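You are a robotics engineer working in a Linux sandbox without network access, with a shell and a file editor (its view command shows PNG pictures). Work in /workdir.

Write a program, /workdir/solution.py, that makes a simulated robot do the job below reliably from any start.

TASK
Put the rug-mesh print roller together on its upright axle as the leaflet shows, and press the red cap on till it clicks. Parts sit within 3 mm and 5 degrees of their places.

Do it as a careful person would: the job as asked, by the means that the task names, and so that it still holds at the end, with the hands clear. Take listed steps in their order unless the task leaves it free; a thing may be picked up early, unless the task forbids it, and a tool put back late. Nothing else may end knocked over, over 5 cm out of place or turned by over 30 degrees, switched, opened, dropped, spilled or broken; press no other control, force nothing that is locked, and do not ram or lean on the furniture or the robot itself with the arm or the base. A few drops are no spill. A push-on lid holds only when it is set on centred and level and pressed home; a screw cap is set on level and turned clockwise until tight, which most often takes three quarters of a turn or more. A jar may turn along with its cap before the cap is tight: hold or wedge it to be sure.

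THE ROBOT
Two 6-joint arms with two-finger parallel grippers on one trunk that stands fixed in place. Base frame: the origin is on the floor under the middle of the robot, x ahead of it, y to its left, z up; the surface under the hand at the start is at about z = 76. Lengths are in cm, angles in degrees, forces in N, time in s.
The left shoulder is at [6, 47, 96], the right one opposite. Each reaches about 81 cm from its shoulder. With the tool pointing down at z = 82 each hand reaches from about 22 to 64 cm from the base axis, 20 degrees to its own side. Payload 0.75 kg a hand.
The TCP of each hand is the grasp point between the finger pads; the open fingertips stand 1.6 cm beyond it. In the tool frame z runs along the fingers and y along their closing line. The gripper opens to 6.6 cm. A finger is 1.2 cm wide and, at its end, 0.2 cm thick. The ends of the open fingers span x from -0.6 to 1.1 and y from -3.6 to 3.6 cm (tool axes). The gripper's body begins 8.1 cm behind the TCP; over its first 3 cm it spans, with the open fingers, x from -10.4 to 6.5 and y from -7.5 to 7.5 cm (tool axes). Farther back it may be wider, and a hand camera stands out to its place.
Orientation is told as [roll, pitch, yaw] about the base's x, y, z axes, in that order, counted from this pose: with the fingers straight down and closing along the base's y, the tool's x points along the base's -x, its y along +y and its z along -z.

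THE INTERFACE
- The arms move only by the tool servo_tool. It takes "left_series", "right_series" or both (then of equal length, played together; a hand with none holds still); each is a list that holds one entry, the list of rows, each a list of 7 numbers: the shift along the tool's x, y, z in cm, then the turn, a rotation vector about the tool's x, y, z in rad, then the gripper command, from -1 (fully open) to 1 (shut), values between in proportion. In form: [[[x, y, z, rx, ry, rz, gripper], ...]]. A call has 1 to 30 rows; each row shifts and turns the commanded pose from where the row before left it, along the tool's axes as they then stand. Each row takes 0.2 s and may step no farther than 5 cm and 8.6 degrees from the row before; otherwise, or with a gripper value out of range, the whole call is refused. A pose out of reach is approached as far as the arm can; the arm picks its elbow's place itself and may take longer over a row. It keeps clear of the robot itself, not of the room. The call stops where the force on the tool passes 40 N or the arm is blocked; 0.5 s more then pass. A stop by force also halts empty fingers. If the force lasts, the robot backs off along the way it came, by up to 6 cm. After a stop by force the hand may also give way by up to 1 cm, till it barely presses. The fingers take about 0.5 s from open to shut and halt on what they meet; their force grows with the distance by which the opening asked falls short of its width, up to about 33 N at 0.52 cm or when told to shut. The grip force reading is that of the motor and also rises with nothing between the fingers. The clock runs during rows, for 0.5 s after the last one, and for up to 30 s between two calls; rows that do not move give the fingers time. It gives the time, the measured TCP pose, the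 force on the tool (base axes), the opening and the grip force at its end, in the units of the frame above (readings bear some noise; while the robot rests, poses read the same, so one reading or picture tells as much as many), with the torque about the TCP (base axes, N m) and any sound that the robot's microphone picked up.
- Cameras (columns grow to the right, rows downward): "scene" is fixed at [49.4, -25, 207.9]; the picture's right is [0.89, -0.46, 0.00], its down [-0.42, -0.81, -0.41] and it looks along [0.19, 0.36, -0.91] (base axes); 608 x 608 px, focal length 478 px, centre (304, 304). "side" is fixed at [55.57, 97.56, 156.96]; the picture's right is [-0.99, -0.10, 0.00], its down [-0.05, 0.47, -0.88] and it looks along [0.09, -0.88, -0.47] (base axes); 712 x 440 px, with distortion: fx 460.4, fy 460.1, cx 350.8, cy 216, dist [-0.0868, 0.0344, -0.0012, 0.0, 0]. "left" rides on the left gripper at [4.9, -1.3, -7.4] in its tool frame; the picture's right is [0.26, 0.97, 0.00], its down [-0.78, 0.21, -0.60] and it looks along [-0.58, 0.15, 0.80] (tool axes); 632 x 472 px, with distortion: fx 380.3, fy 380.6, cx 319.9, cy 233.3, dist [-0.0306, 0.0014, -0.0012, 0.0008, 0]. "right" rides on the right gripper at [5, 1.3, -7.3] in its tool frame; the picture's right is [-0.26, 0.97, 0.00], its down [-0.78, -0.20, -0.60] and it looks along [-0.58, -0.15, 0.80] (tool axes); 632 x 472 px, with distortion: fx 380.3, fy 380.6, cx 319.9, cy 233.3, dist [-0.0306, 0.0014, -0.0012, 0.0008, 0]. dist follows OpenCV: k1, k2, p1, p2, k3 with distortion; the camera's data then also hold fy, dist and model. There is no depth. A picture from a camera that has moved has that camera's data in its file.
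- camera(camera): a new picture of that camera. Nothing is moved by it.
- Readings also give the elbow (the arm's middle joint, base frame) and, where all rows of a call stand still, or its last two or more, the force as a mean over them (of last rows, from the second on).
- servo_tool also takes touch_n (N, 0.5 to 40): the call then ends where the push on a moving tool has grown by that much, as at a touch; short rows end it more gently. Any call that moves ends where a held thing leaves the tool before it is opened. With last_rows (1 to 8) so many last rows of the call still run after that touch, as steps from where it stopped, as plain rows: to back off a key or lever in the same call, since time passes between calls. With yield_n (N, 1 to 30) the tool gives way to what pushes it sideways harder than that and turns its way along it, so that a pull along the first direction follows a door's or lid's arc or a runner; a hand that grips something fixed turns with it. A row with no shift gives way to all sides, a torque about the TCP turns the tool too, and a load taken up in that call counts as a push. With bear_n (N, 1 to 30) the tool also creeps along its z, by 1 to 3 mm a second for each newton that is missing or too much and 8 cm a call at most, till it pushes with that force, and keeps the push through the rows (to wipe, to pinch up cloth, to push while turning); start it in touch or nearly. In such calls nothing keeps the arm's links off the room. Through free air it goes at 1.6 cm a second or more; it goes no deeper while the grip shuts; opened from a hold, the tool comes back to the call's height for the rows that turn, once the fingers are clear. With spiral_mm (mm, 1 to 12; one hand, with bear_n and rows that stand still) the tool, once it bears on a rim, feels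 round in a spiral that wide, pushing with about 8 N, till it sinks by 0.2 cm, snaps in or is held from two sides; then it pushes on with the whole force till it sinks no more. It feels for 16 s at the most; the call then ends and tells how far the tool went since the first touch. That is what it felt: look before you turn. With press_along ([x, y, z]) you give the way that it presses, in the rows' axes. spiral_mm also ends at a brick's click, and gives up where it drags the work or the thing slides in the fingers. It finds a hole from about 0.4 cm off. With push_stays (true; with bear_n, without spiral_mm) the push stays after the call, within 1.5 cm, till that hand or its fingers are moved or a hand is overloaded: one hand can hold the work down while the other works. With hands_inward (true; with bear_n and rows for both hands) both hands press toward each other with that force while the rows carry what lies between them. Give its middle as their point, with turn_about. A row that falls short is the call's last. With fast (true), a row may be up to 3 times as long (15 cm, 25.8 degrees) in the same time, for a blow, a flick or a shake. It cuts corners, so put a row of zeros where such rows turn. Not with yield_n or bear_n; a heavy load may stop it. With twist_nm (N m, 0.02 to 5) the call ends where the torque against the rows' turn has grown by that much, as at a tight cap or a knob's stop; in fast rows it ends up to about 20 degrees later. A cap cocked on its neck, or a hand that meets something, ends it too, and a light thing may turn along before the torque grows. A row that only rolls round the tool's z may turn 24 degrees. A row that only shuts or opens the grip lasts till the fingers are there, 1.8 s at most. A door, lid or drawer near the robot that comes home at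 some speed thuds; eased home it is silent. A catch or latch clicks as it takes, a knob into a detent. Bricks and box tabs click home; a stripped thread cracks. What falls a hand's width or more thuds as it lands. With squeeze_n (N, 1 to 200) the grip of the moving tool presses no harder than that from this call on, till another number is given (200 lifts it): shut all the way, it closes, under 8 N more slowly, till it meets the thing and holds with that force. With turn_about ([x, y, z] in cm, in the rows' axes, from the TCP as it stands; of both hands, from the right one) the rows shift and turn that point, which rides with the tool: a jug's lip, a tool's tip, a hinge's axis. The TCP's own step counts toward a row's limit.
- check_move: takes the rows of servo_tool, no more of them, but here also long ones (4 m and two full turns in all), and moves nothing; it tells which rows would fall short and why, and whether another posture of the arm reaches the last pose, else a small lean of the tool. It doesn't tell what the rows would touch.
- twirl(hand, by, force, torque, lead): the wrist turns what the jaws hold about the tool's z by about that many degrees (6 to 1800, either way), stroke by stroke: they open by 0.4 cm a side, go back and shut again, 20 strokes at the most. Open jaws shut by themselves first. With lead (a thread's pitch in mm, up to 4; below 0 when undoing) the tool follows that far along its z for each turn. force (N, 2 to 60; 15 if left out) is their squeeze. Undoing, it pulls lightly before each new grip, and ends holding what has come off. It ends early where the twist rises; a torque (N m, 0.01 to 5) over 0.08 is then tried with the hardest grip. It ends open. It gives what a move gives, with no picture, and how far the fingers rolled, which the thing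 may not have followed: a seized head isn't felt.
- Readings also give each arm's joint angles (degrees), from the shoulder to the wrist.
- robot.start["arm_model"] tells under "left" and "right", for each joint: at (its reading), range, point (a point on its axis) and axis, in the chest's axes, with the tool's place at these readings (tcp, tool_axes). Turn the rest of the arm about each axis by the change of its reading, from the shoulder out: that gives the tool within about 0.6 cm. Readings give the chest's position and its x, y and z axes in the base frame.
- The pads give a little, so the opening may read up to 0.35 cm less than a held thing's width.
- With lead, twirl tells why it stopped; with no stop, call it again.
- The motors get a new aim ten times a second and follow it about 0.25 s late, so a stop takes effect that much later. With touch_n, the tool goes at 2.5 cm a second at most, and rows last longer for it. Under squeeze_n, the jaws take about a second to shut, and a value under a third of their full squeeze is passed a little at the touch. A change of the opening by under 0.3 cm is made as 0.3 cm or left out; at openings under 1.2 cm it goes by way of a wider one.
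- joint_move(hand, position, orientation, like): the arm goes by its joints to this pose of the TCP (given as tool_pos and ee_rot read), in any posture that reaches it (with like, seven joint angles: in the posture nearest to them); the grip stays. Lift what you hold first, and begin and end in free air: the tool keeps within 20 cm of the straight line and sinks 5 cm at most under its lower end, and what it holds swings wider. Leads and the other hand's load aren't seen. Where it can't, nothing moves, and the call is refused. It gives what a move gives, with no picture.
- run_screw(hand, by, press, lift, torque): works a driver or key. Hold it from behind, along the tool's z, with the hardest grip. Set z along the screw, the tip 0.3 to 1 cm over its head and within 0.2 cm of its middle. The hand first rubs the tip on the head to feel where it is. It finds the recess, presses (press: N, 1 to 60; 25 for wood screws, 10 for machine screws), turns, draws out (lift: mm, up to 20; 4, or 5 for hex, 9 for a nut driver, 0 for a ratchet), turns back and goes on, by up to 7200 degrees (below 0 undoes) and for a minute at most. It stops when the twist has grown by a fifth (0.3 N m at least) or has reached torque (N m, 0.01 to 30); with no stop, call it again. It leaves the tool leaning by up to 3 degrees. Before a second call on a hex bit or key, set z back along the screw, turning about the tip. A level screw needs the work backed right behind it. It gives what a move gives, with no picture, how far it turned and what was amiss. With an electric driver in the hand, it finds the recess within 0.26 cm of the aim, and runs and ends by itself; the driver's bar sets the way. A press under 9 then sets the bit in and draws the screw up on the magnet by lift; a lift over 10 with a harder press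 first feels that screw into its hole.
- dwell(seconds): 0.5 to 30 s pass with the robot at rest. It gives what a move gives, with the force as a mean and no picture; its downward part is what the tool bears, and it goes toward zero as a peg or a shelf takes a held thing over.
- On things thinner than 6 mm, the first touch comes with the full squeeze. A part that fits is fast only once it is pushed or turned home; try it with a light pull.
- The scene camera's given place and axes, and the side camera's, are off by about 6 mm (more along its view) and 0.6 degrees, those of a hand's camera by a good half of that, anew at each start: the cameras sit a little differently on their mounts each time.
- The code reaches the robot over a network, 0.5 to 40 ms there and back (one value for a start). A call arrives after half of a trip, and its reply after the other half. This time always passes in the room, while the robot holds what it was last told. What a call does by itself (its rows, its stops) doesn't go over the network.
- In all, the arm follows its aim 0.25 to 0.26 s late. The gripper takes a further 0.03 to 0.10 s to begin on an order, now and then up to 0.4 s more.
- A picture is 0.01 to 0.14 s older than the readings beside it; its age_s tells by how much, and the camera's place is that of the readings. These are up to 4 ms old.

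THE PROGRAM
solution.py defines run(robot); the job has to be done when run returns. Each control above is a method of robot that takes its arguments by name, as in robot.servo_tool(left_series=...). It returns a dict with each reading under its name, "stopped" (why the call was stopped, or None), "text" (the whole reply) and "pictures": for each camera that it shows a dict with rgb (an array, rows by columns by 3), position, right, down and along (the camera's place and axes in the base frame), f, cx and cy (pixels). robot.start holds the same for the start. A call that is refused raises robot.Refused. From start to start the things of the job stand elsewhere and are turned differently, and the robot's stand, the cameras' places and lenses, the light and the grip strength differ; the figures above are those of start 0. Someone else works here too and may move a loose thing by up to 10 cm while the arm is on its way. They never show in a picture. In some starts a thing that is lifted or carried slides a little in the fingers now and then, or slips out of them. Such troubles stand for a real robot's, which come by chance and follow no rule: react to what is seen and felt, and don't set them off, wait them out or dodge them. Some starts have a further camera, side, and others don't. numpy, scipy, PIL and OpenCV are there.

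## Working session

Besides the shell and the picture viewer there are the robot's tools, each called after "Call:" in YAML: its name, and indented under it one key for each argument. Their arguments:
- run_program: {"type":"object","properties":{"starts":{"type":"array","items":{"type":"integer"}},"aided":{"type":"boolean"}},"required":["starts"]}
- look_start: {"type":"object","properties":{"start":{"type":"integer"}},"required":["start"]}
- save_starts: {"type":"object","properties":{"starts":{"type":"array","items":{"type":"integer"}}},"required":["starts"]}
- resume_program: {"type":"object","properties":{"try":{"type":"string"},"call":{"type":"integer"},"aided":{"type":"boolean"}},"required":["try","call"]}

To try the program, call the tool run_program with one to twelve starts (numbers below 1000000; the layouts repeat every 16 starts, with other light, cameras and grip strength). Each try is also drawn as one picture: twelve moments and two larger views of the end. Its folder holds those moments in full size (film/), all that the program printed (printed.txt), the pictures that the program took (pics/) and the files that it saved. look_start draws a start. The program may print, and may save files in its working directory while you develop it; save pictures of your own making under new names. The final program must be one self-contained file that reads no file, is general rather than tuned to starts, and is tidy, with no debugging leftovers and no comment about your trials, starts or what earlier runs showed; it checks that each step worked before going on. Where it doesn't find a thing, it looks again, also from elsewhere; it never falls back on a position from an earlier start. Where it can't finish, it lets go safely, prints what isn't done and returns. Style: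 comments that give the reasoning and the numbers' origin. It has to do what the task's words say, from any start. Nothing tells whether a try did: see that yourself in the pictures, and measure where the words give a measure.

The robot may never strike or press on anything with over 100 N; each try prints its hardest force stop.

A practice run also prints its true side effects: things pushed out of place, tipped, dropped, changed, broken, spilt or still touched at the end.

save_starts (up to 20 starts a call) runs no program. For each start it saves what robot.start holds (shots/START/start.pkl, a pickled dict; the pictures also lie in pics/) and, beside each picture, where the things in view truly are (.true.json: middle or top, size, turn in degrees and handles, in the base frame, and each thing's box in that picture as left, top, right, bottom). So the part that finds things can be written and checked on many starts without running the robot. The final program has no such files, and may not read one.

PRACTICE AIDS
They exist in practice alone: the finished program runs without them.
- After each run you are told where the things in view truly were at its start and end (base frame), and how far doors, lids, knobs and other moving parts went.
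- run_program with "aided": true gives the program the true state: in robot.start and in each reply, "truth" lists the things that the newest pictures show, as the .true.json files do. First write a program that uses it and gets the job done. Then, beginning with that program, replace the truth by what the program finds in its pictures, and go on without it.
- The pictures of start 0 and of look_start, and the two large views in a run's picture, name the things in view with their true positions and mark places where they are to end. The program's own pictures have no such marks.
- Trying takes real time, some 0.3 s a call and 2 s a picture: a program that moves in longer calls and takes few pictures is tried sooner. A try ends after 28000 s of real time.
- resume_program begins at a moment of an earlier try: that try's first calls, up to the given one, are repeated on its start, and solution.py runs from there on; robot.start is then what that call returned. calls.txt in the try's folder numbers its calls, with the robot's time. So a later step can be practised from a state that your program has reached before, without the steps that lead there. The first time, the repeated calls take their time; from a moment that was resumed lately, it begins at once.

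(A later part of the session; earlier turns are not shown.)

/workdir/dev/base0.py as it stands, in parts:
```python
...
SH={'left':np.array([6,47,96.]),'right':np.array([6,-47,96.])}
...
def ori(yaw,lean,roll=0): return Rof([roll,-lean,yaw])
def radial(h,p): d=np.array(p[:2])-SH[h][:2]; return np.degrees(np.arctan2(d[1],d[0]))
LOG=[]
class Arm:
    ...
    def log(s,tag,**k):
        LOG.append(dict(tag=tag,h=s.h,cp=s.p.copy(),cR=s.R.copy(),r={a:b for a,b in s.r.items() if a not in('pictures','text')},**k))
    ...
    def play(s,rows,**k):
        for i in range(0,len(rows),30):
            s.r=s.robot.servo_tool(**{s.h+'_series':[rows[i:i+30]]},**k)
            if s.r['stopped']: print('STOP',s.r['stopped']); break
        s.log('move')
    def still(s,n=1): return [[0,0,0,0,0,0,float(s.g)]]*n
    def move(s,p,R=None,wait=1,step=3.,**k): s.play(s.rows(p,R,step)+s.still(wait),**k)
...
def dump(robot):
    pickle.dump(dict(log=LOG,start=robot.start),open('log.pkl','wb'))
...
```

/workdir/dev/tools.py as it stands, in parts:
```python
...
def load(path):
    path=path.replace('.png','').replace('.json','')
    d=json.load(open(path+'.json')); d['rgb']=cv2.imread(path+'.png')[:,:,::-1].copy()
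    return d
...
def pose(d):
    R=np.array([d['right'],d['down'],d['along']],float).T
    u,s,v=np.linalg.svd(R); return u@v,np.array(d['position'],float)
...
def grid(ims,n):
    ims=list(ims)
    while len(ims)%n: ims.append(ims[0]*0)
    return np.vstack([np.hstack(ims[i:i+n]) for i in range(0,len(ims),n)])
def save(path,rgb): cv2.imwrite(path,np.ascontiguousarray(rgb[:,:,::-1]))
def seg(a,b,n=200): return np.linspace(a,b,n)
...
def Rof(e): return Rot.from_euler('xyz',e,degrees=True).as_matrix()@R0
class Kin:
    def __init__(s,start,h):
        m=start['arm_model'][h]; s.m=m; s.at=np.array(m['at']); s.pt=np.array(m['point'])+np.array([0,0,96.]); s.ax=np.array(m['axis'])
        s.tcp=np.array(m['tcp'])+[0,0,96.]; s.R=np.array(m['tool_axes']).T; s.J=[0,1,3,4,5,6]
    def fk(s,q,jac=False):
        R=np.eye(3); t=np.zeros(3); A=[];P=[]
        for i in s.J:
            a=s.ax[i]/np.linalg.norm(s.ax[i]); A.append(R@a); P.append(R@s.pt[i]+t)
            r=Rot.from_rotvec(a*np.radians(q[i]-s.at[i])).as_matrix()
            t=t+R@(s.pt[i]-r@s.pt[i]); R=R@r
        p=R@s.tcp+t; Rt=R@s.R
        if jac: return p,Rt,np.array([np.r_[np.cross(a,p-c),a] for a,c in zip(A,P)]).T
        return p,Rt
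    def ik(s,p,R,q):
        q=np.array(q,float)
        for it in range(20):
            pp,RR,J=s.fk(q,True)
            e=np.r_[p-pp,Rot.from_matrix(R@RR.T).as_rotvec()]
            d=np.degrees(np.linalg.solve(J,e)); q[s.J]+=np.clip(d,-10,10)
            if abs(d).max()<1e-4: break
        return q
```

View /workdir/tmp/a.png

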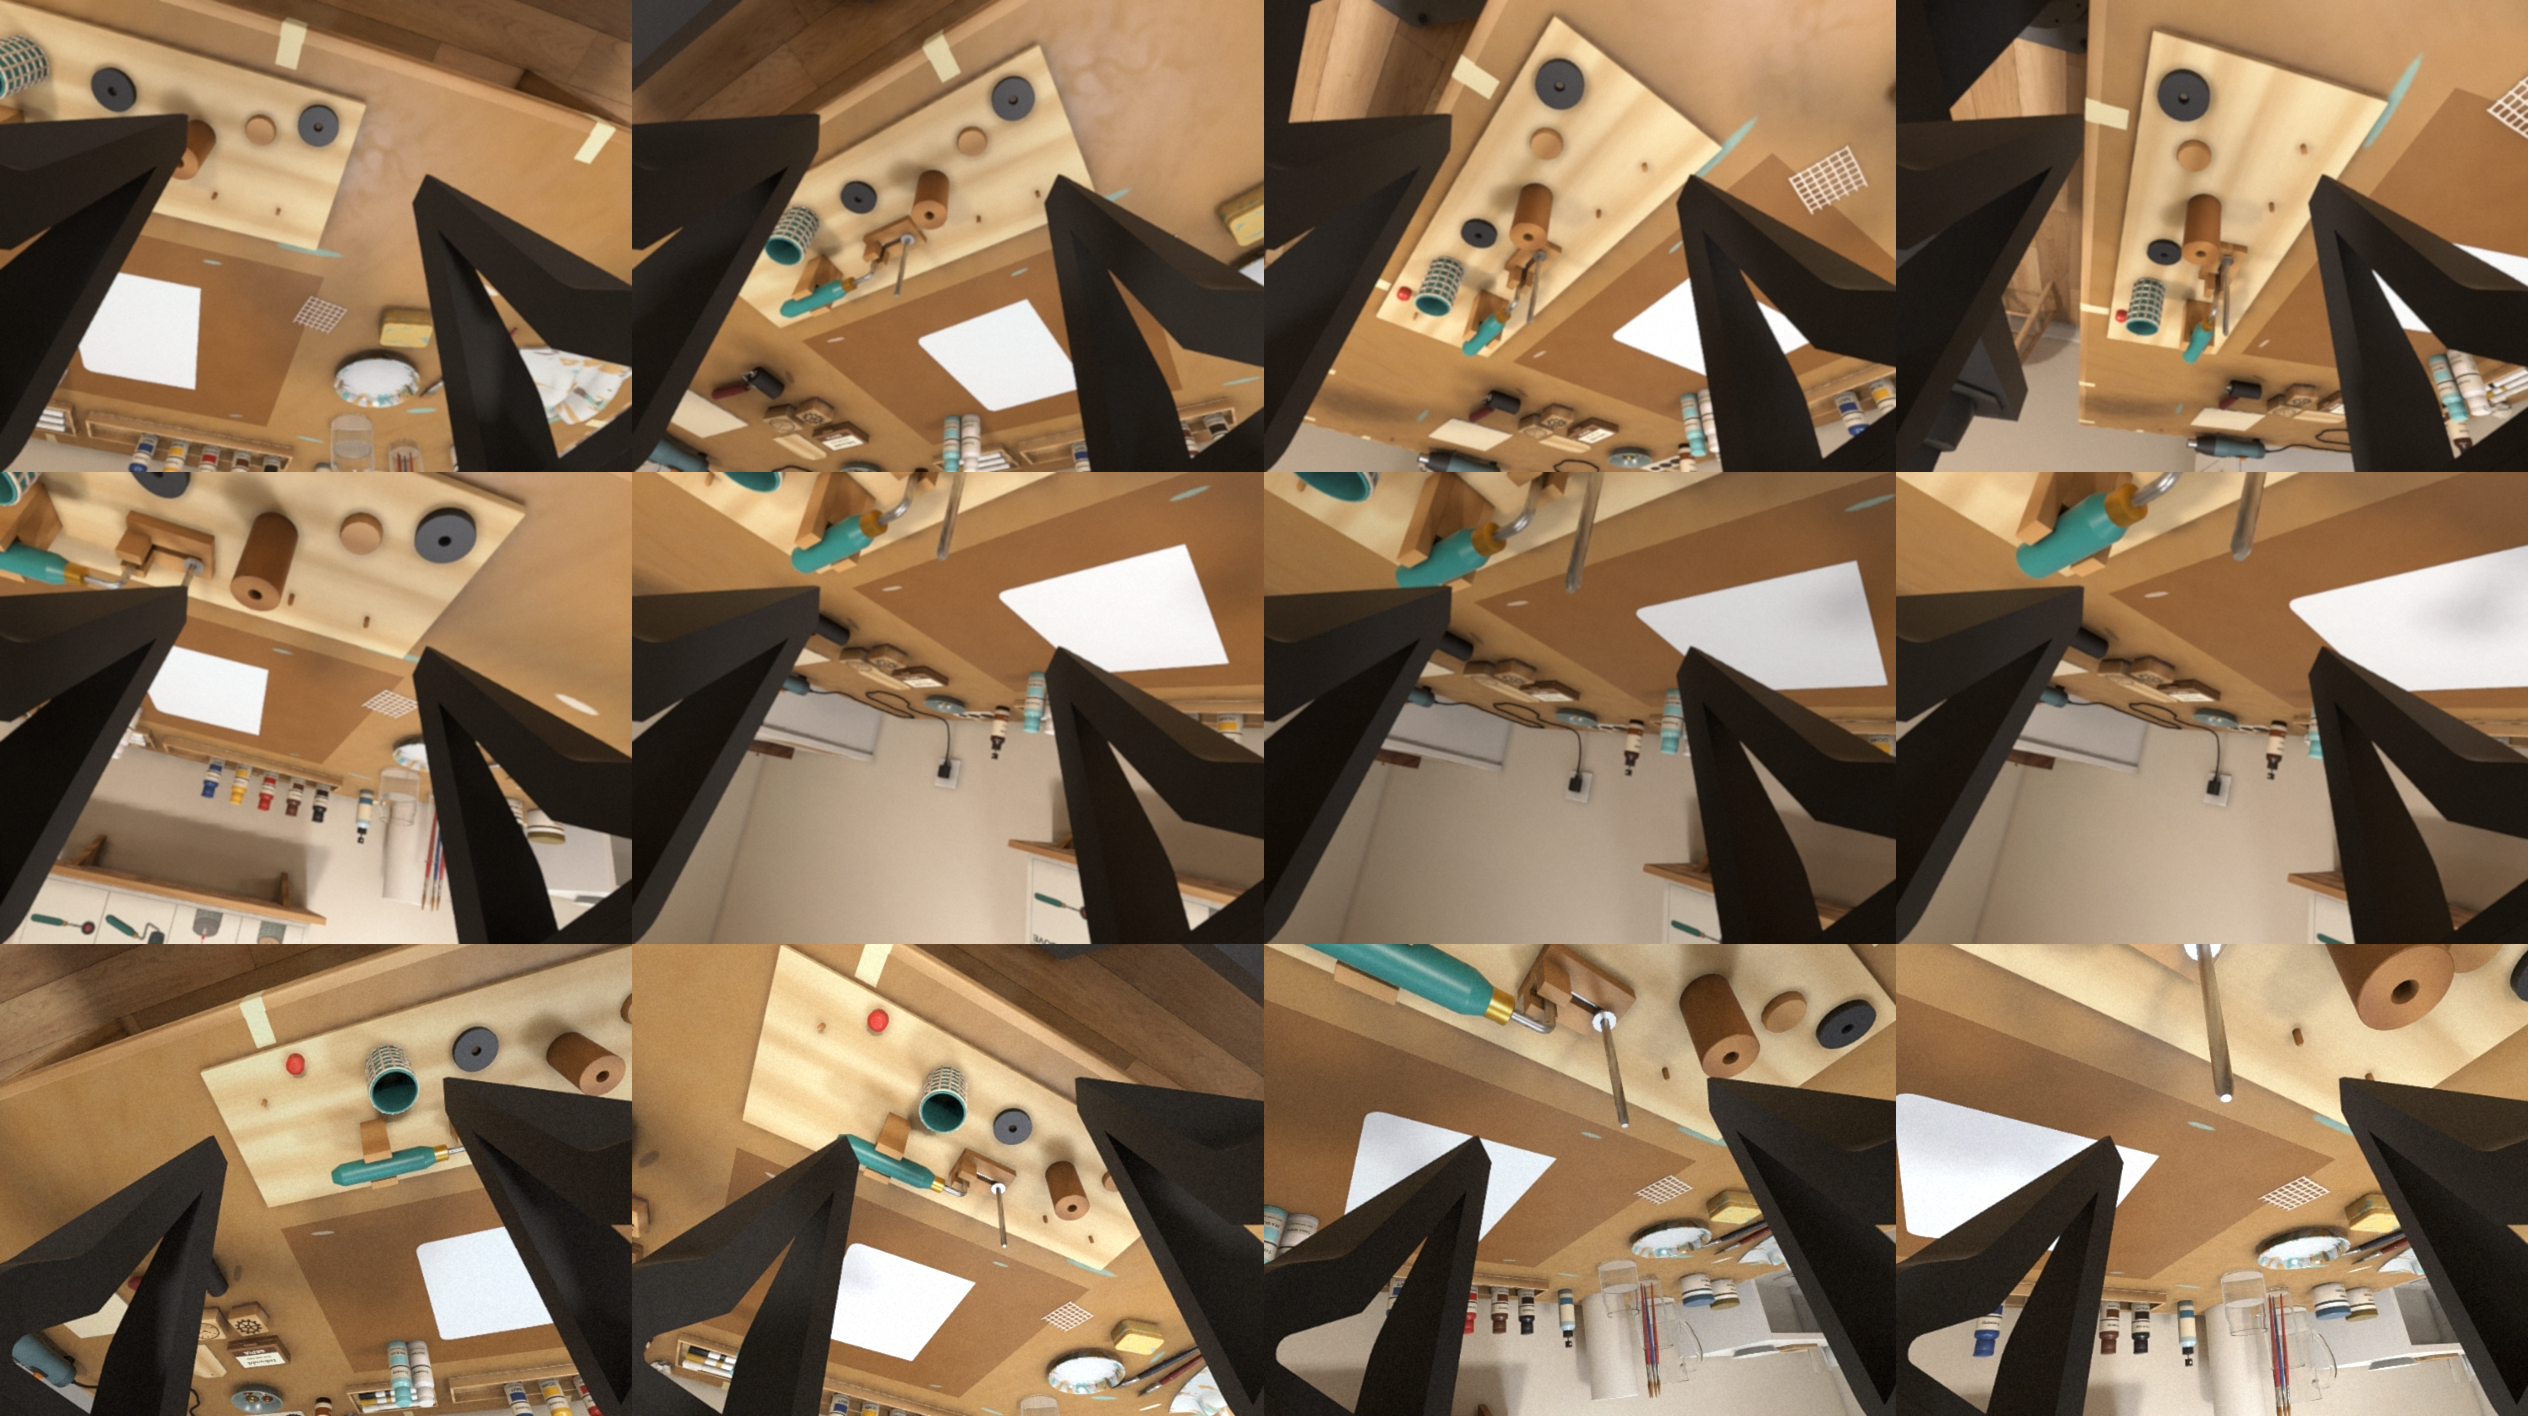

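```bash
cd /workdir; cat > dev/gt.py <<'E'
import sys; sys.path.insert(0,'/workdir/dev')
from tools import *
from scipy.ndimage import map_coordinates, gaussian_filter1d
def fproj(d,P,R,p):
    c=(P-p)@R; z=np.maximum(c[:,2],1e-3); x=c[:,0]/z;y=c[:,1]/z; r2=x*x+y*y
    k1,k2,p1,p2,k3=d.get('dist',[0]*5); f=1+k1*r2+k2*r2*r2
    uv=np.c_[d['f']*(x*f+2*p1*x*y+p2*(r2+2*x*x))+d['cx'],d.get('fy',d['f'])*(y*f+p1*(r2+2*y*y)+2*p2*x*y)+d['cy']]
    uv[(c[:,2]<1)|(r2>2)]=-1e4
    return uv
def polyedges(C,sp,sign):
    P=[];N=[];C=np.array(C,float);m=C.mean(0)
    for i in range(len(C)):
        a,b=C[i],C[(i+1)%len(C)];L=np.linalg.norm(b-a);n=int(L/sp); t=(b-a)/L; o=np.cross(t,[0,0,1.]); o*=np.sign(o@(a-m))
        P.append(seg(a+t*.5,b-t*.5,n));N.append(np.tile(o*sign,(n,1)))
    return np.vstack(P),np.vstack(N)
def circedges(c,r,n,sign):
    t=np.arange(n)*2*np.pi/n;o=np.c_[np.cos(t),np.sin(t),0*t]; return np.array(c)+r*o,o*sign
def model(truth):
    b=np.array([t for t in truth if t['name']=='roller project board'][0]['centre']);b[2]=0
    o=b-[41.5,5,0]
    E=[polyedges(np.array([[32.5,-19,76.9],[50.5,-19,76.9],[50.5,29,76.9],[32.5,29,76.9]])+o,.5,1),
       polyedges(np.array([[95.6, -19.2, 76.0], [95.6, 31.2, 76.0], [55.0, 31.25, 76.0], [55.0, -19.2, 76.0]])+o,1,-1),
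       polyedges(np.array([[62.0, 15.9, 76.1], [63.1, -2.3, 76.1], [87.3, -1.3, 76.1], [87.0, 16.9, 76.1]])+o,1,1)]
    return np.vstack([e[0] for e in E]),np.vstack([e[1] for e in E])
def fit(d,P,N,R=None,p=None,coarse=True,prior=1.):
    # N points to the darker side
    if R is None: R,p=pose(d)
    p0=p.copy()
    g=np.log(cv2.GaussianBlur(d['rgb'][:,:,1].astype(np.float32),(0,0),.8)+20)
    dark=cv2.dilate((cv2.GaussianBlur(d['rgb'][:,:,0],(0,0),2)<75).astype(np.uint8),np.ones((9,9)))>0
    g=cv2.GaussianBlur(d['rgb'][:,:,1].astype(np.float32),(0,0),.8)
    H,W=g.shape
    def geo(R,p):
        uv=fproj(d,P,R,p); T=np.cross(N,[0,0,1.]); t=fproj(d,P+.05*T,R,p)-uv; t/=np.linalg.norm(t,axis=1)[:,None]+1e-9
        n=np.c_[t[:,1],-t[:,0]]; n*=np.sign((n*(fproj(d,P+.05*N,R,p)-uv)).sum(1))[:,None]
        ok=(uv[:,0]>3)&(uv[:,0]<W-4)&(uv[:,1]>3)&(uv[:,1]<H-4)
        ok[ok]&=~dark[uv[ok,1].astype(int),uv[ok,0].astype(int)]
        return uv,n,ok
    if coarse:
        gb=cv2.GaussianBlur(g,(0,0),2.5); gx=cv2.Sobel(gb,-1,1,0)/8*~dark;gy=cv2.Sobel(gb,-1,0,1)/8*~dark
        best=(-1e9,)
        for rz in np.radians([-4,-2,0,2,4]):
          for rx in np.radians(np.arange(-7,7.1,.7)):
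            for ry in np.radians(np.arange(-7,7.1,.7)):
                RR=R@Rot.from_rotvec([rx,ry,rz]).as_matrix()
                if best[0]==-1e9: _,n0,_=geo(R,p)
                uv=fproj(d,P,RR,p); ok=(uv[:,0]>3)&(uv[:,0]<W-4)&(uv[:,1]>3)&(uv[:,1]<H-4); u=uv[ok].round().astype(int)
                s=np.clip(-(gx[u[:,1],u[:,0]]*n0[ok,0]+gy[u[:,1],u[:,0]]*n0[ok,1]),-2,2).sum()
                if s>best[0]: best=(s,RR)
        R=best[1]
    for rng in [12,8,5,3,2,2]:
        uv,n,ok=geo(R,p); s=np.arange(-rng-1,rng+1.01,.5)
        q=uv[ok,None]+s[None,:,None]*n[ok,None]; pr=map_coordinates(g,[q[...,1],q[...,0]],order=1,mode='nearest')
        dr=pr[:,:-2]-pr[:,2:]; k=dr[:,1:-1].argmax(1)+1; i=np.arange(len(k)); a,b,c=dr[i,k-1],dr[i,k],dr[i,k+1]
        off=s[k+1]+.5*np.clip(.5*(a-c)/np.minimum(a-2*b+c,-1e-6),-1,1); w0=(b>2.)*1.
        tgt=uv[ok]+off[:,None]*n[ok]; Pk=P[ok];nk=n[ok]
        for it in range(4):
            def res(x): return ((fproj(d,Pk,R@Rot.from_rotvec(x[:3]).as_matrix(),p+x[3:])-tgt)*nk).sum(1)
            r=res(np.zeros(6)); J=np.array([(res(np.eye(6)[j]*1e-4)-r)/1e-4 for j in range(6)]).T
            w=w0/(1+(r/(rng/4))**2)**2
            A=J.T@(J*w[:,None]); bb=-J.T@(w*r); A[3:,3:]+=np.eye(3)*prior; bb[3:]+=(p0-p)*prior
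            x=np.linalg.solve(A+1e-6*np.eye(6),bb); R=R@Rot.from_rotvec(x[:3]).as_matrix(); p=p+x[3:]
    return R,p,np.sqrt((w*r*r).sum()/w.sum()),w.sum()/len(w),A
if __name__=='__main__':
    np.set_printoptions(linewidth=200,suppress=True,precision=2)
    for run in sys.argv[1:]:
        L=pickle.load(open(run+'/log.pkl','rb')); P,N=model(L['start']['truth']); out=[]
        for e in L['log']:
            if e['tag']!='pic' or e['cam'] not in('left','right'): continue
            d=e['pic']; R0_,p0=pose(d); R,p,rms,fr,A=fit(d,P,N); h=e['cam']
            Rt=Rof(e['r'][h+'_ee_rot']); tcp=np.array(e['r'][h+'_tool_pos'])
            dR=R@R0_.T; tc=p+dR@(tcp-p0)
            w=np.degrees(Rot.from_matrix(dR).as_rotvec())
            print(h[0],'rot tool',Rt.T@w,'base',w,'tcp off base',tc-tcp,'tool',Rt.T@(tc-tcp),'rms %.2f %.2f'%(rms,fr),'sd',np.sqrt(np.diag(np.linalg.inv(A))[3:]).max().round(2))
            out.append((R,p,rms,fr,A))
        pickle.dump(out,open(run+'/gt.pkl','wb'))
E
time python3 dev/gt.py runs/003_start3
```

```text
l rot tool [ 2.2   0.47 -0.79] base [-2.2   0.48  0.77] tcp off base [-0.18  0.17  1.1 ] tool [ 0.18  0.16 -1.1 ] rms 0.19 0.68 sd 0.1
l rot tool [ 1.53 -1.13 -0.8 ] base [-1.89  0.27  0.8 ] tcp off base [ 0.12 -0.05  1.05] tool [-0.12  0.05 -1.05] rms 0.21 0.60 sd 0.08
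l rot tool [ 1.93 -0.44 -1.08] base [-2.03  0.67  0.73] tcp off base [-0.14  0.01  1.15] tool [-0.07 -0.05 -1.15] rms 0.23 0.51 sd 0.09
l rot tool [ 0.04 -1.66 -1.08] base [-1.6  -0.44  1.08] tcp off base [ 0.31 -0.15  0.99] tool [-0.33  0.23 -0.97] rms 0.17 0.69 sd 0.05
l rot tool [-1.07 -1.3  -1.14] base [-1.31 -0.84  1.31] tcp off base [ 0.4  -0.19  1.03] tool [-0.38  0.41 -0.97] rms 0.17 0.72 sd 0.05
l rot tool [ 2.14  0.6  -1.11] base [-2.3   0.6   0.72] tcp off base [-0.43  0.05  1.11] tool [ 0.23  0.05 -1.16] rms 0.18 0.70 sd 0.07
l rot tool [ 1.85  1.36 -1.47] base [-2.34  1.36  0.31] tcp off base [-0.91  0.03  0.92] tool [ 0.32  0.02 -1.26] rms 0.20 0.65 sd 0.08
l rot tool [ 1.97  0.69 -0.95] base [-2.08 -0.03  0.97] tcp off base [-0.26  0.12  0.91] tool [ 0.21  0.21 -0.91] rms 0.16 0.77 sd 0.23
l rot tool [ 1.   -1.62 -0.69] base [-1.8  -0.39  0.85] tcp off base [ 0.27 -0.1   0.85] tool [-0.1   0.14 -0.88] rms 0.18 0.65 sd 0.08
l rot tool [ 0.4  -1.49 -1.74] base [-2.05  0.19  1.08] tcp off base [0.01 0.29 1.13] tool [-0.55  0.19 -1.01] rms 0.20 0.57 sd 0.08
l rot tool [ 0.44 -1.51 -1.76] base [-2.1   0.21  1.08] tcp off base [0.03 0.33 1.11] tool [-0.53  0.23 -1.01] rms 0.18 0.62 sd 0.07
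l rot tool [ 0.13 -1.55 -1.73] base [-1.97 -0.01  1.24] tcp off base [0.07 0.38 1.09] tool [-0.5   0.29 -1.01] rms 0.22 0.53 sd 0.07
l rot tool [ 0.43 -1.5  -1.76] base [-2.07  0.21  1.08] tcp off base [0.04 0.32 1.11] tool [-0.54  0.23 -1.  ] rms 0.19 0.62 sd 0.07
l rot tool [ 1.32 -1.51 -1.67] base [-2.48  0.7   0.43] tcp off base [-0.21  1.35  1.44] tool [-0.    0.68 -1.86] rms 0.22 0.55 sd 0.22
l rot tool [ 0.45 -1.52 -1.77] base [-2.11  0.22  1.07] tcp off base [0.05 0.34 1.11] tool [-0.53  0.25 -1.  ] rms 0.20 0.59 sd 0.08
l rot tool [ 1.02 -1.72 -1.75] base [-2.53  0.44  0.69] tcp off base [-0.09  1.39  1.37] tool [ 0.    0.78 -1.79] rms 0.20 0.55 sd 0.13
l rot tool [ 0.42 -1.5  -1.75] base [-2.05  0.2   1.1 ] tcp off base [0.06 0.28 1.14] tool [-0.57  0.22 -1.01] rms 0.19 0.62 sd 0.08
l rot tool [ 0.35 -1.45 -1.73] base [-1.98  0.18  1.12] tcp off base [0.03 0.28 1.14] tool [-0.56  0.2  -1.02] rms 0.20 0.58 sd 0.08
l rot tool [ 0.41 -1.5  -1.76] base [-2.07  0.22  1.09] tcp off base [0.04 0.32 1.12] tool [-0.54  0.23 -1.01] rms 0.22 0.55 sd 0.08
l rot tool [ 0.52 -1.51 -1.74] base [-2.11  0.24  1.03] tcp off base [0.05 0.31 1.16] tool [-0.56  0.24 -1.04] rms 0.21 0.57 sd 0.08
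l rot tool [ 0.4  -1.5  -1.78] base [-2.08  0.22  1.09] tcp off base [0.03 0.34 1.11] tool [-0.52  0.23 -1.01] rms 0.21 0.54 sd 0.08
l rot tool [ 1.04 -1.76 -1.75] base [-2.57  0.42  0.67] tcp off base [-0.03  1.28  1.29] tool [-0.04  0.76 -1.64] rms 0.21 0.51 sd 0.14
l rot tool [ 1.1  -1.71 -1.7 ] base [-2.52  0.46  0.65] tcp off base [-0.07  1.33  1.39] tool [-0.    0.77 -1.77] rms 0.20 0.58 sd 0.13
r rot tool [ 1.55 -0.12  2.08] base [-1.56 -0.13 -2.08] tcp off base [-0.55 -0.12  0.91] tool [ 0.55 -0.12 -0.91] rms 0.20 0.61 sd 0.12
r rot tool [1.2  0.92 2.18] base [-1.5  -0.2  -2.18] tcp off base [-0.3  -0.75  0.99] tool [ 0.74 -0.33 -0.99] rms 0.21 0.63 sd 0.08
r rot tool [1.27 0.46 1.99] base [-1.02 -0.08 -2.17] tcp off base [-0.61 -0.81  0.76] tool [ 0.8 -0.4 -0.9] rms 0.21 0.64 sd 0.11
r rot tool [0.33 1.3  2.03] base [-1.27  0.3  -2.05] tcp off base [-0.04 -1.06  0.98] tool [ 0.93 -0.33 -1.06] rms 0.19 0.70 sd 0.05
r rot tool [-0.26  1.21  1.99] base [-1.19  0.62 -1.92] tcp off base [ 0.22 -1.26  0.93] tool [ 1.08 -0.23 -1.14] rms 0.17 0.71 sd 0.15
r rot tool [ 1.42 -0.19  1.89] base [-1.07 -0.19 -2.11] tcp off base [-0.73 -0.17  0.77] tool [ 0.58 -0.18 -0.89] rms 0.20 0.59 sd 0.11
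r rot tool [ 0.85 -0.94  1.49] base [ 0.02 -0.94 -1.72] tcp off base [-0.3  -0.92 -0.18] tool [ 0.35 -0.92  0.01] rms 0.17 0.64 sd 0.12
r rot tool [ 1.25 -0.29  2.04] base [-1.3   0.12 -2.03] tcp off base [-0.49  0.08  0.99] tool [ 0.49 -0.1  -0.99] rms 0.17 0.76 sd 0.16
r rot tool [0.65 1.46 2.26] base [-1.79  0.15 -2.11] tcp off base [ 0.   -0.59  1.34] tool [ 0.68 -0.38 -1.25] rms 0.17 0.68 sd 0.07
r rot tool [0.46 1.   1.68] base [-0.6   0.83 -1.72] tcp off base [-0.14 -0.81  0.01] tool [ 0.65 -0.41 -0.3 ] rms 0.17 0.59 sd 0.14
r rot tool [0.38 0.95 1.65] base [-0.51  0.86 -1.66] tcp off base [-0.2  -0.91  0.05] tool [ 0.74 -0.42 -0.38] rms 0.18 0.62 sd 0.14
r rot tool [0.77 0.99 1.71] base [-0.76  0.63 -1.88] tcp off base [-0.2  -0.79  0.07] tool [ 0.64 -0.35 -0.37] rms 0.17 0.62 sd 0.16
r rot tool [0.47 0.93 1.66] base [-0.55  0.79 -1.71] tcp off base [-0.2  -0.88  0.05] tool [ 0.71 -0.41 -0.38] rms 0.18 0.62 sd 0.16
r rot tool [0.3  0.93 1.67] base [-0.46  0.92 -1.65] tcp off base [-0.22 -0.86  0.05] tool [ 0.71 -0.38 -0.37] rms 0.18 0.60 sd 0.11
r rot tool [0.48 0.96 1.68] base [-0.58  0.81 -1.73] tcp off base [-0.22 -0.87  0.01] tool [ 0.73 -0.39 -0.35] rms 0.19 0.61 sd 0.15
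r rot tool [0.58 0.98 1.74] base [-0.63  0.77 -1.82] tcp off base [-0.26 -0.84  0.07] tool [ 0.71 -0.34 -0.4 ] rms 0.18 0.63 sd 0.15
r rot tool [0.44 0.96 1.65] base [-0.57  0.81 -1.69] tcp off base [-0.2  -0.88  0.08] tool [ 0.71 -0.41 -0.4 ] rms 0.18 0.62 sd 0.17
r rot tool [0.09 0.72 1.42] base [-0.25  0.84 -1.33] tcp off base [ 0.02 -1.13 -0.11] tool [ 0.83 -0.73 -0.24] rms 0.19 0.59 sd 0.17
r rot tool [0.41 0.95 1.67] base [-0.53  0.85 -1.69] tcp off base [-0.18 -0.89  0.04] tool [ 0.71 -0.43 -0.37] rms 0.17 0.63 sd 0.16
r rot tool [0.49 0.95 1.7 ] base [-0.6   0.77 -1.76] tcp off base [-0.21 -0.83  0.04] tool [ 0.69 -0.37 -0.34] rms 0.19 0.61 sd 0.17
r rot tool [0.46 0.93 1.67] base [-0.53  0.82 -1.71] tcp off base [-0.2  -0.9   0.03] tool [ 0.73 -0.42 -0.38] rms 0.17 0.64 sd 0.15
r rot tool [0.58 0.98 1.73] base [-0.63  0.76 -1.81] tcp off base [-0.29 -0.88  0.08] tool [ 0.75 -0.34 -0.43] rms 0.18 0.61 sd 0.25
r rot tool [0.57 0.97 1.76] base [-0.65  0.74 -1.84] tcp off base [-0.25 -0.86  0.08] tool [ 0.73 -0.35 -0.39] rms 0.18 0.63 sd 0.14
real	0m10.820s
user	0m10.841s
sys	0m0.150s
```

```bash
cd /workdir; python3 - <<'E'
import sys; sys.path.insert(0,'/workdir/dev')
from tools import *
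L=pickle.load(open('/workdir/runs/003_start6/log.pkl','rb'))
P=[e['pic']['rgb'] for e in L['log'] if e['tag']=='pic']
save('/workdir/tmp/a.png',grid([cv2.resize(P[i][:300,60:540],None,fx=2,fy=2,interpolation=cv2.INTER_CUBIC) for i in [2,6,9,25,29,32]],2))
E
```

```text
(no output)
```

View /workdir/tmp/a.png

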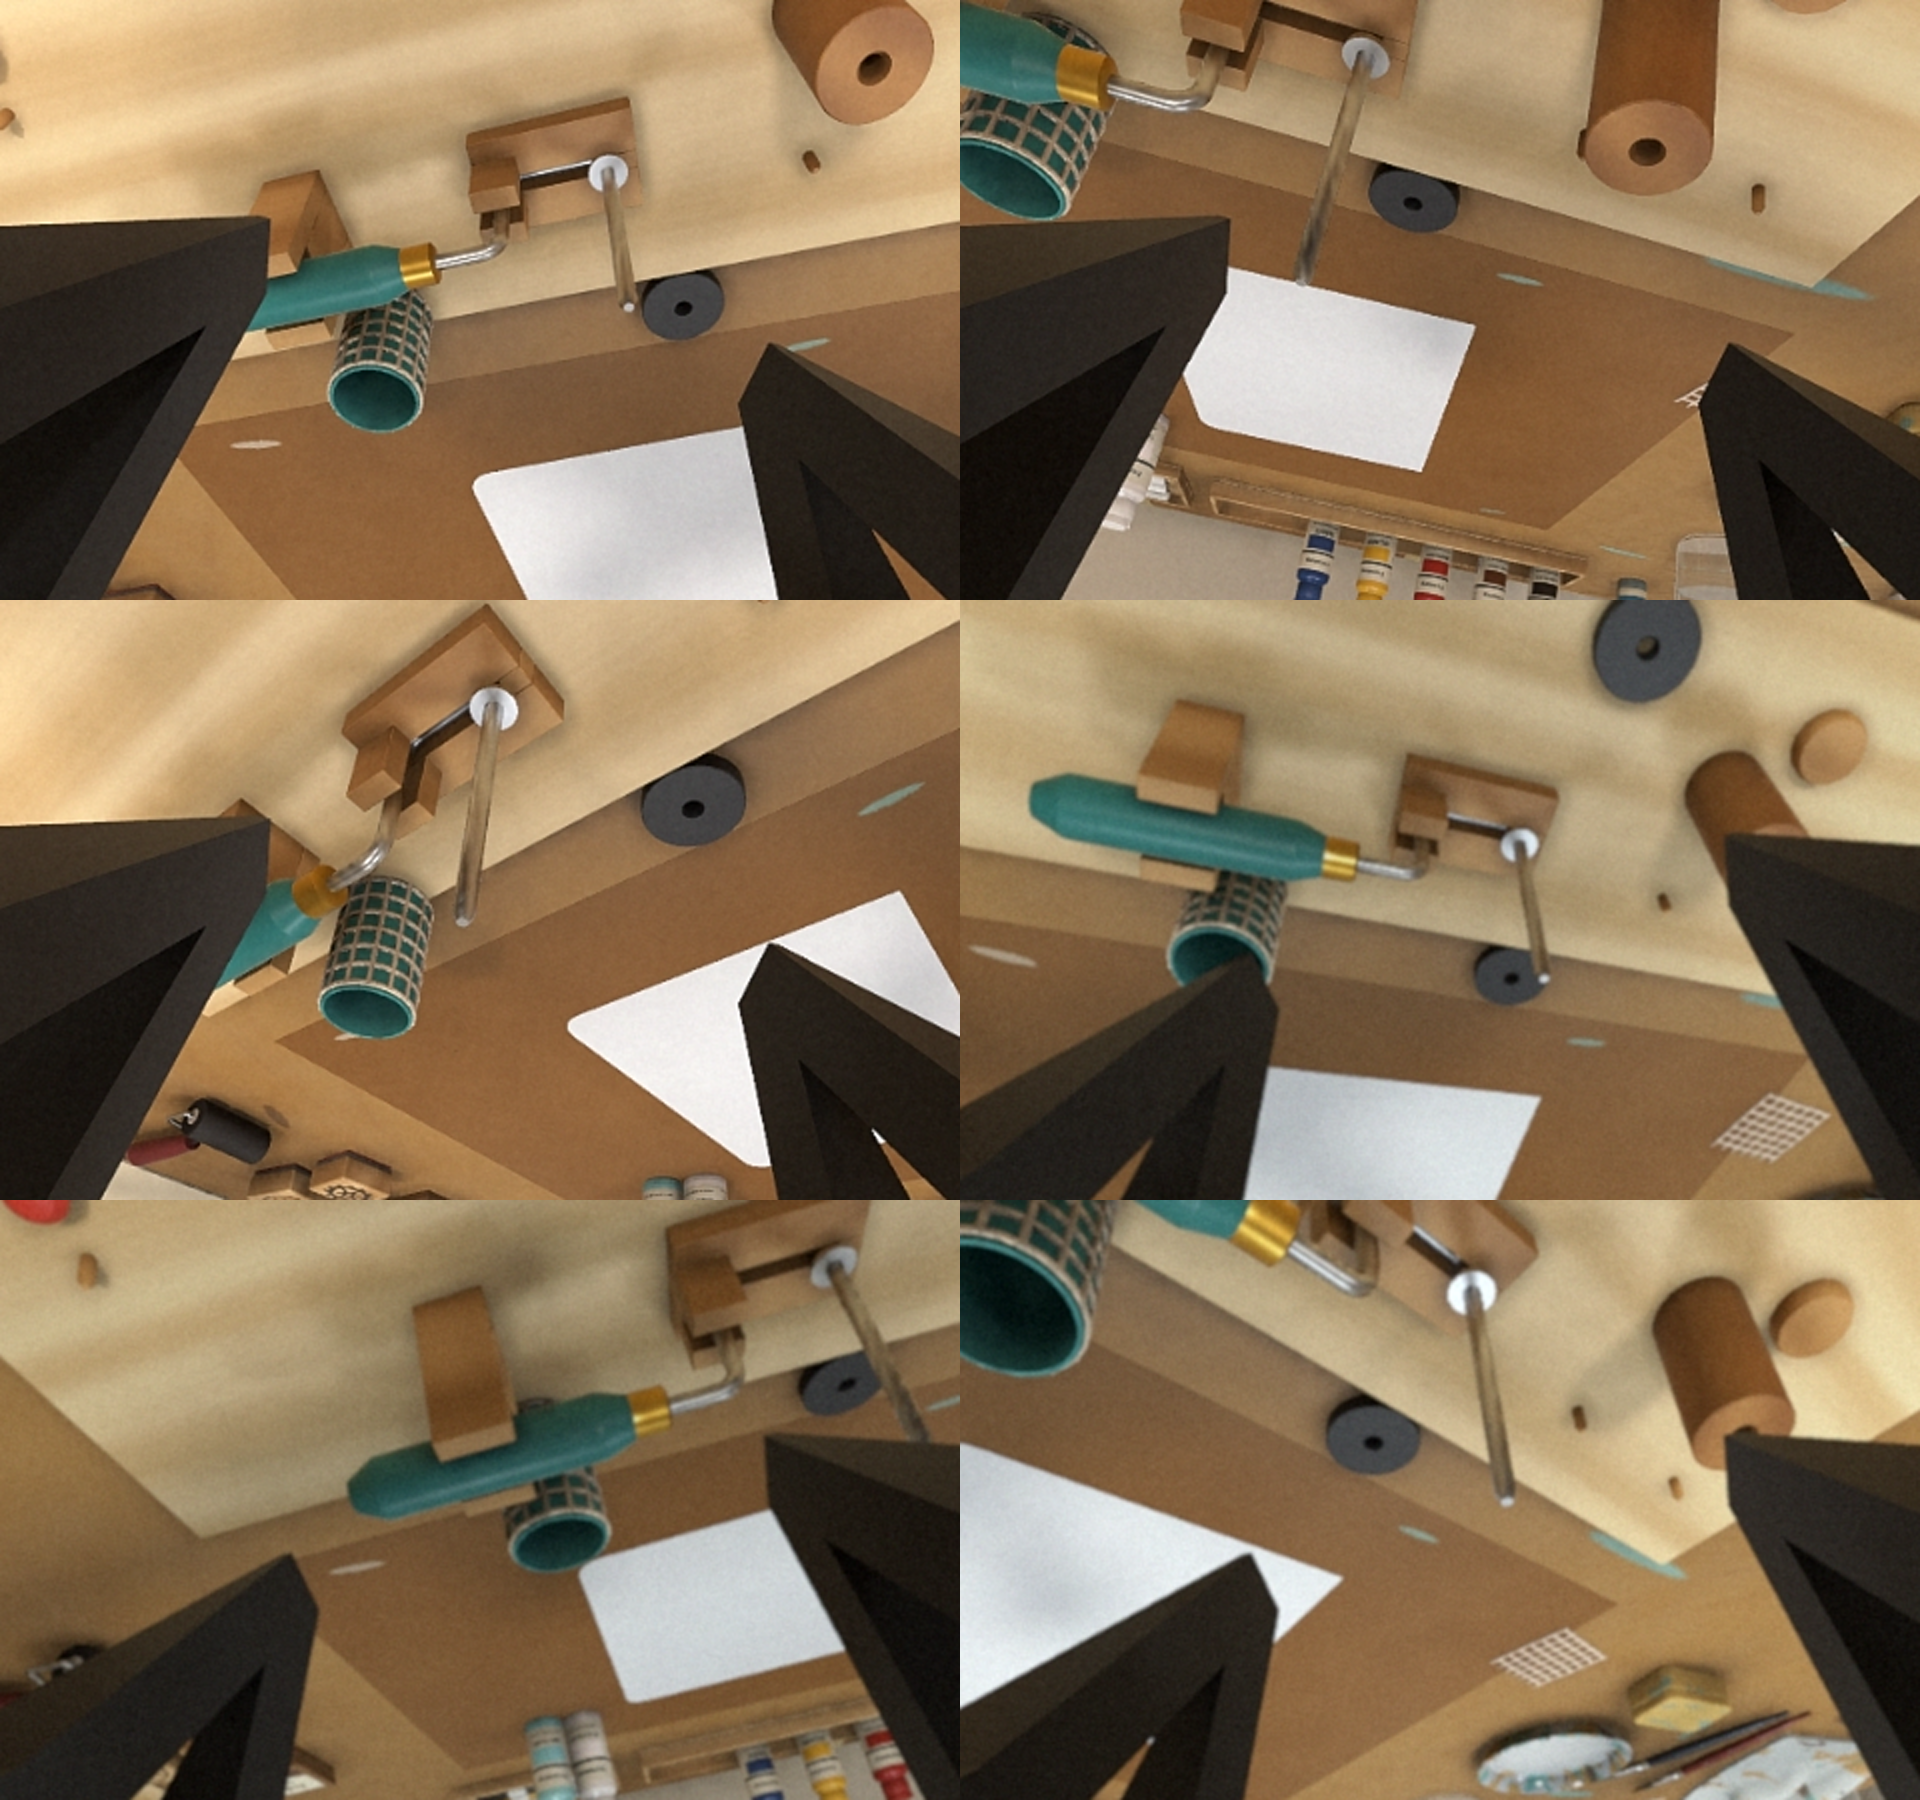

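```bash
cd /workdir; cat > dev/kfit.py <<'E'
import sys; sys.path.insert(0,'/workdir/dev')
from gt import *
from scipy.optimize import least_squares
np.set_printoptions(linewidth=200,suppress=True,precision=2)
def torques(k,q):
    p,R,J=k.fk(q,True)
    return J[2]/50.     # vertical lever of TCP for each joint
def predict(k,e,x):
    h=e['cam']; q=np.array(e['r'][h+'_joint angles']); Rc,pc=pose(e['pic'])
    p0,R0_=k.fk(q); q2=q.copy(); q2[k.J]+=x[:6]+x[12:18]*torques(k,q)+x[18:24]*(q[k.J]-[50,25,80,0,60,0])/50
    p1,R1=k.fk(q2); dR=Rot.from_rotvec(np.radians(x[24:27])).as_matrix(); s=k.pt[1]; p1=s+dR@(p1-s)+x[27:30]; R1=dR@R1
    D=R1@R0_.T
    return D@Rc@Rot.from_rotvec(np.radians(x[6:9])).as_matrix(), p1+D@(pc-p0)+R1@x[9:12]
for run in sys.argv[1:]:
    L=pickle.load(open(run+'/log.pkl','rb')); G=pickle.load(open(run+'/gt.pkl','rb')); E=[e for e in L['log'] if e['tag']=='pic' and e['cam'] in('left','right')]
    P,N=model(L['start']['truth'])
    for h in ('left','right'):
        k=Kin(L['start'],h); idx=[i for i,e in enumerate(E) if e['cam']==h]
        def res(x,sd,full=False):
            o=[]
            for i in idx:
                R,p=predict(k,E[i],x); Rg,pg,_,_,A=G[i]
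                d=np.r_[Rot.from_matrix(Rg.T@R).as_rotvec(),p-pg]
                o.append(d if full else np.linalg.cholesky(A+1e-6*np.eye(6)).T@d/4)
            return np.array(o) if full else np.r_[np.ravel(o),x/sd]
        for rep in range(2):
          for name,sd in [('offsets',np.r_[[3]*6,[.5]*3,[.4]*3,[1e-4]*18]),('sag',np.r_[[3]*6,[.5]*3,[.4]*3,[2]*6,[1e-4]*12]),('gain',np.r_[[3]*6,[.5]*3,[.4]*3,[2]*6,[1]*6,[1e-4]*6]),('base',np.r_[[3]*6,[.5]*3,[.4]*3,[2]*6,[1e-4]*6,[.5]*6])]:
            s=least_squares(res,np.zeros(30),args=(sd,),loss='cauchy',x_scale=sd); d=res(s.x,sd,True)
            if rep: print(h,name,'cost %.1f'%s.cost,s.x[sd>1e-3],'\n      med',np.median(abs(np.degrees(d[:,:3])),0),np.median(abs(d[:,3:]),0),'max',abs(np.degrees(d[:,:3])).max(0),abs(d[:,3:]).max(0))
          if rep==0:
            for i in idx:
                R,p=predict(k,E[i],s.x); G[i]=fit(E[i]['pic'],P,N,R,p,False,rngs=[4,3,2,2])
    pickle.dump(G,open(run+'/gt.pkl','wb'))
E
sed -i 's/coarse=True,prior=1.)/coarse=True,prior=1.,rngs=[12,8,5,3,2,2])/; s/for rng in \[12,8,5,3,2,2\]/for rng in rngs/' dev/gt.py
python3 dev/gt.py runs/003_start6 | cut -c1-110 | awk 'NR%4==1'; python3 dev/kfit.py runs/003_start3 runs/003_start6
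```

```text
l rot tool [-2.31 -2.13 -2.33] base [ 2.29 -2.13  2.35] tcp off base [0.76 0.17 0.14] tool [-0.76  0.17 -0.13]
l rot tool [-0.88  3.33 -1.32] base [ 3.32 -0.6   1.49] tcp off base [ 0.39 -0.14  0.12] tool [-0.16  0.39 -0.
l rot tool [-3.38  1.44 -2.44] base [ 3.52 -1.92  1.84] tcp off base [ 0.74 -0.15  0.21] tool [-0.54  0.47 -0.
l rot tool [-1.57  0.65 -0.04] base [ 1.37 -0.72  0.7 ] tcp off base [ 0.47 -0.21 -0.2 ] tool [-0.32  0.24  0.
l rot tool [-1.59  0.62 -0.01] base [ 1.37 -0.77  0.67] tcp off base [ 0.48 -0.2  -0.24] tool [-0.31  0.26  0.
l rot tool [-1.65  0.65 -0.1 ] base [ 1.39 -0.76  0.8 ] tcp off base [ 0.47 -0.24 -0.17] tool [-0.35  0.23  0.
r rot tool [-1.11 -1.39  0.33] base [ 1.77 -0.23 -0.32] tcp off base [-0.12  0.14  0.88] tool [-0.01  0.17 -0.
r rot tool [-1.74  0.68  0.7 ] base [ 1.83  0.68 -0.38] tcp off base [-0.93  0.99  2.  ] tool [ 0.57  0.99 -2.
r rot tool [-0.75 -1.26  0.33] base [ 1.5  -0.    0.02] tcp off base [-0.16  0.41  0.97] tool [-0.63  0.35 -0.
r rot tool [-0.51 -1.66  0.61] base [ 1.78 -0.31 -0.33] tcp off base [-0.12  0.48  0.7 ] tool [-0.6   0.35 -0.
r rot tool [-0.71 -1.65  0.61] base [ 1.88 -0.15 -0.26] tcp off base [-0.33 -0.03  1.06] tool [-0.24  0.25 -1.
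r rot tool [ 0.72 -0.99  0.84] base [ 0.67 -0.81 -1.06] tcp off base [-0.5   1.05  0.95] tool [-0.95  0.98 -0.
left offsets cost 16.7 [ 0.08 -0.76  0.54  1.02 -1.53  0.76  0.28  0.05 -0.04  0.03  0.48 -0.65] 
      med [0.05 0.1  0.04] [0.02 0.08 0.11] max [0.34 0.7  0.42] [0.14 1.2  0.32]
left sag cost 12.3 [ 0.07 -1.28  1.11  1.   -1.63  0.78  0.35  0.05 -0.02 -0.03  0.45 -0.7  -0.   -0.49  0.64 -0.61  0.21 -0.  ] 
      med [0.06 0.08 0.03] [0.02 0.06 0.06] max [0.31 0.68 0.4 ] [0.14 1.18 0.27]
left gain cost 11.3 [ 0.07 -1.39  1.12  1.02 -1.7   0.78  0.4   0.09  0.01 -0.06  0.44 -0.77  0.   -0.7   0.77  0.02  0.03 -0.    0.07  0.15  0.26 -0.01  0.2   0.02] 
      med [0.05 0.07 0.03] [0.02 0.04 0.06] max [0.24 0.66 0.4 ] [0.11 1.14 0.25]
left base cost 7.4 [-0.17 -0.7  -0.2   0.77 -1.42  0.54  0.23  0.13  0.03 -0.02  0.47 -0.6  -0.   -0.09 -0.22 -0.46  0.34 -0.    0.06  0.6   0.   -0.42  0.03  0.22] 
      med [0.05 0.06 0.02] [0.02 0.04 0.05] max [0.19 0.62 0.4 ] [0.12 1.17 0.26]
right offsets cost 32.9 [ 0.11  1.21 -2.4  -0.78  2.51  2.21 -0.22  0.06  0.13  0.99 -0.3  -0.54] 
      med [0.1  0.11 0.09] [0.06 0.09 0.09] max [0.61 0.68 0.6 ] [0.49 0.51 0.29]
right sag cost 28.7 [ 0.08  1.42 -3.32 -0.82  2.49  2.19 -0.2   0.09  0.16  0.94 -0.28 -0.46  0.    0.4  -1.72 -3.5   0.88  0.  ] 
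      med [0.05 0.07 0.09] [0.06 0.08 0.08] max [0.4  0.68 0.77] [0.47 0.49 0.26]
right gain cost 20.1 [ 0.02 -0.72 -1.82 -0.73  1.91  2.18 -0.13 -0.1   0.    0.83 -0.14 -0.79  0.   -1.92  0.26 -0.72  0.02 -0.    0.19 -0.69  0.46 -0.25  0.56 -0.03] 
      med [0.04 0.21 0.11] [0.08 0.16 0.04] max [0.28 0.79 0.35] [0.33 0.59 0.18]
right base cost 21.8 [ 0.37  1.18 -1.59 -0.5   1.44  2.38 -0.44  0.06  0.15  1.17 -0.22 -0.29  0.    0.35 -1.57 -2.84  1.27 -0.   -0.08 -0.25  0.01  0.68  0.15  0.81] 
      med [0.07 0.13 0.05] [0.05 0.06 0.08] max [0.37 0.65 0.27] [0.54 0.42 0.22]
left offsets cost 13.0 [ 0.85  0.95 -1.06 -3.12  0.84  3.27  0.29  0.14  0.05 -0.37  0.08 -0.26] 
      med [0.23 0.16 0.06] [0.12 0.11 0.23] max [0.45 0.48 0.35] [0.17 0.23 0.64]
left sag cost 12.4 [ 0.85  1.06 -1.2  -3.12  0.96  3.26  0.24  0.12  0.04 -0.35  0.07 -0.23 -0.    0.1  -0.04 -0.63 -0.21  0.  ] 
      med [0.24 0.15 0.06] [0.11 0.11 0.23] max [0.41 0.5  0.36] [0.17 0.26 0.64]
left gain cost 11.5 [ 0.84  0.3  -0.76 -3.11  0.88  3.26  0.23  0.14  0.05 -0.35  0.06 -0.31 -0.   -0.73  0.66 -0.05 -0.3   0.   -0.01 -0.42  0.04 -0.12  0.08 -0.04] 
      med [0.24 0.17 0.06] [0.11 0.13 0.22] max [0.42 0.51 0.43] [0.17 0.26 0.67]
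left base cost 8.1 [ 0.95  0.31 -0.24 -2.99  0.56  3.41  0.2   0.05 -0.02 -0.28  0.12 -0.17 -0.   -0.06  0.02 -0.18  0.34  0.    0.38 -0.12 -0.02  0.27 -0.24  0.25] 
      med [0.18 0.14 0.07] [0.08 0.12 0.23] max [0.33 0.55 0.34] [0.18 0.37 0.64]
right offsets cost 19.8 [ 0.4  -0.84  0.89  0.31 -1.9   0.72  0.35  0.15  0.16  0.08 -0.22 -0.69] 
      med [0.11 0.28 0.15] [0.13 0.16 0.12] max [0.56 0.91 0.45] [0.58 1.12 1.15]
right sag cost 16.2 [ 0.39 -1.37  1.42  0.28 -2.04  0.72  0.48  0.18  0.17  0.03 -0.22 -0.77 -0.   -0.53  0.56  0.52  1.1   0.  ] 
      med [0.09 0.24 0.15] [0.1  0.18 0.08] max [0.49 0.97 0.44] [0.58 1.17 1.1 ]
right gain cost 14.0 [ 0.41 -0.85  1.16  0.27 -2.34  0.75  0.58  0.18  0.18  0.04 -0.24 -0.93 -0.   -0.16  0.09  0.48  1.08  0.   -0.15  0.4   0.23  0.33  0.24  0.11] 
      med [0.06 0.21 0.14] [0.1  0.14 0.06] max [0.5  1.05 0.46] [0.55 1.19 1.1 ]
right base cost 8.4 [ 0.15 -1.09  0.23  0.08 -1.59  0.41  0.27  0.05  0.06  0.09 -0.15 -0.73 -0.   -0.27  0.    0.38  0.81  0.   -0.    0.73  0.   -0.26 -0.08 -0.05] 
      med [0.05 0.18 0.09] [0.08 0.13 0.07] max [0.35 0.8  0.35] [0.64 1.02 0.98]
```

```bash
cd /workdir; python3 - <<'E'
s=open('dev/tools.py').read(); k=s[s.index('class Kin'):]
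open('dev/kin0.py','w').write(k)
E
cat > dev/exp2.py <<'E'
def run(robot):
    A={h:Arm(robot,h) for h in SH}
    A['right'].move([30,-36,103],ori(25,0))
    h='left'; a=A[h]; k=Kin(robot.start,h)
    P=np.array([42,10,95.]); R=ori(radial(h,P),25)
    a.move(P,R)
    q0=k.ik(P,R,a.r[h+'_joint angles'])
    def goq(qs,tag,wait=0):
        rows=[]
        for q in qs: rows+=a.rows(*k.fk(q),step=4.5,turn=8)
        a.play(rows+a.still(wait)); LOG[-1].update(tag=tag,qc=q.copy())
    for j,st in ((0,.05),(3,.1),(1,.12),(5,.1)):
        q=q0.copy()
        for s in [1]*16+[-1]*28+[1]*12:
            q[j]+=s*st; goq([q],'ramp%d'%j)
    rng=np.random.default_rng(0)
    amp=np.array([.35,1.1,0,.8,.5,.5,.5])
    for t in range(12):
        q=q0+rng.normal(0,1,7)*[1,1,0,1,1,1,1]; goq([q],'away')
        qs=[]
        for i,f in enumerate(np.linspace(1.5,.3,12)): qs+=[q0+amp*f*(-1)**i]*2
        goq(qs+[q0],'dither')
    for t in range(12):
        q=q0+rng.normal(0,1,7)*[1,1,0,1,1,1,1]; goq([q],'away')
        qs=[]
        for i,f in enumerate(np.linspace(2,.3,24)): qs+=[q0+amp*f*(-1)**i]
        goq(qs+[q0],'dither2')
    for t in range(8):
        a.move(P+[0,0,3]); 
        for i in range(10):
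            a.move(a.p-[0,0,.5],wait=0); LOG[-1]['tag']='down'
    dump(robot)
E
cat dev/base0.py dev/kin0.py dev/exp2.py > solution.py
```

```text
(no output)
```

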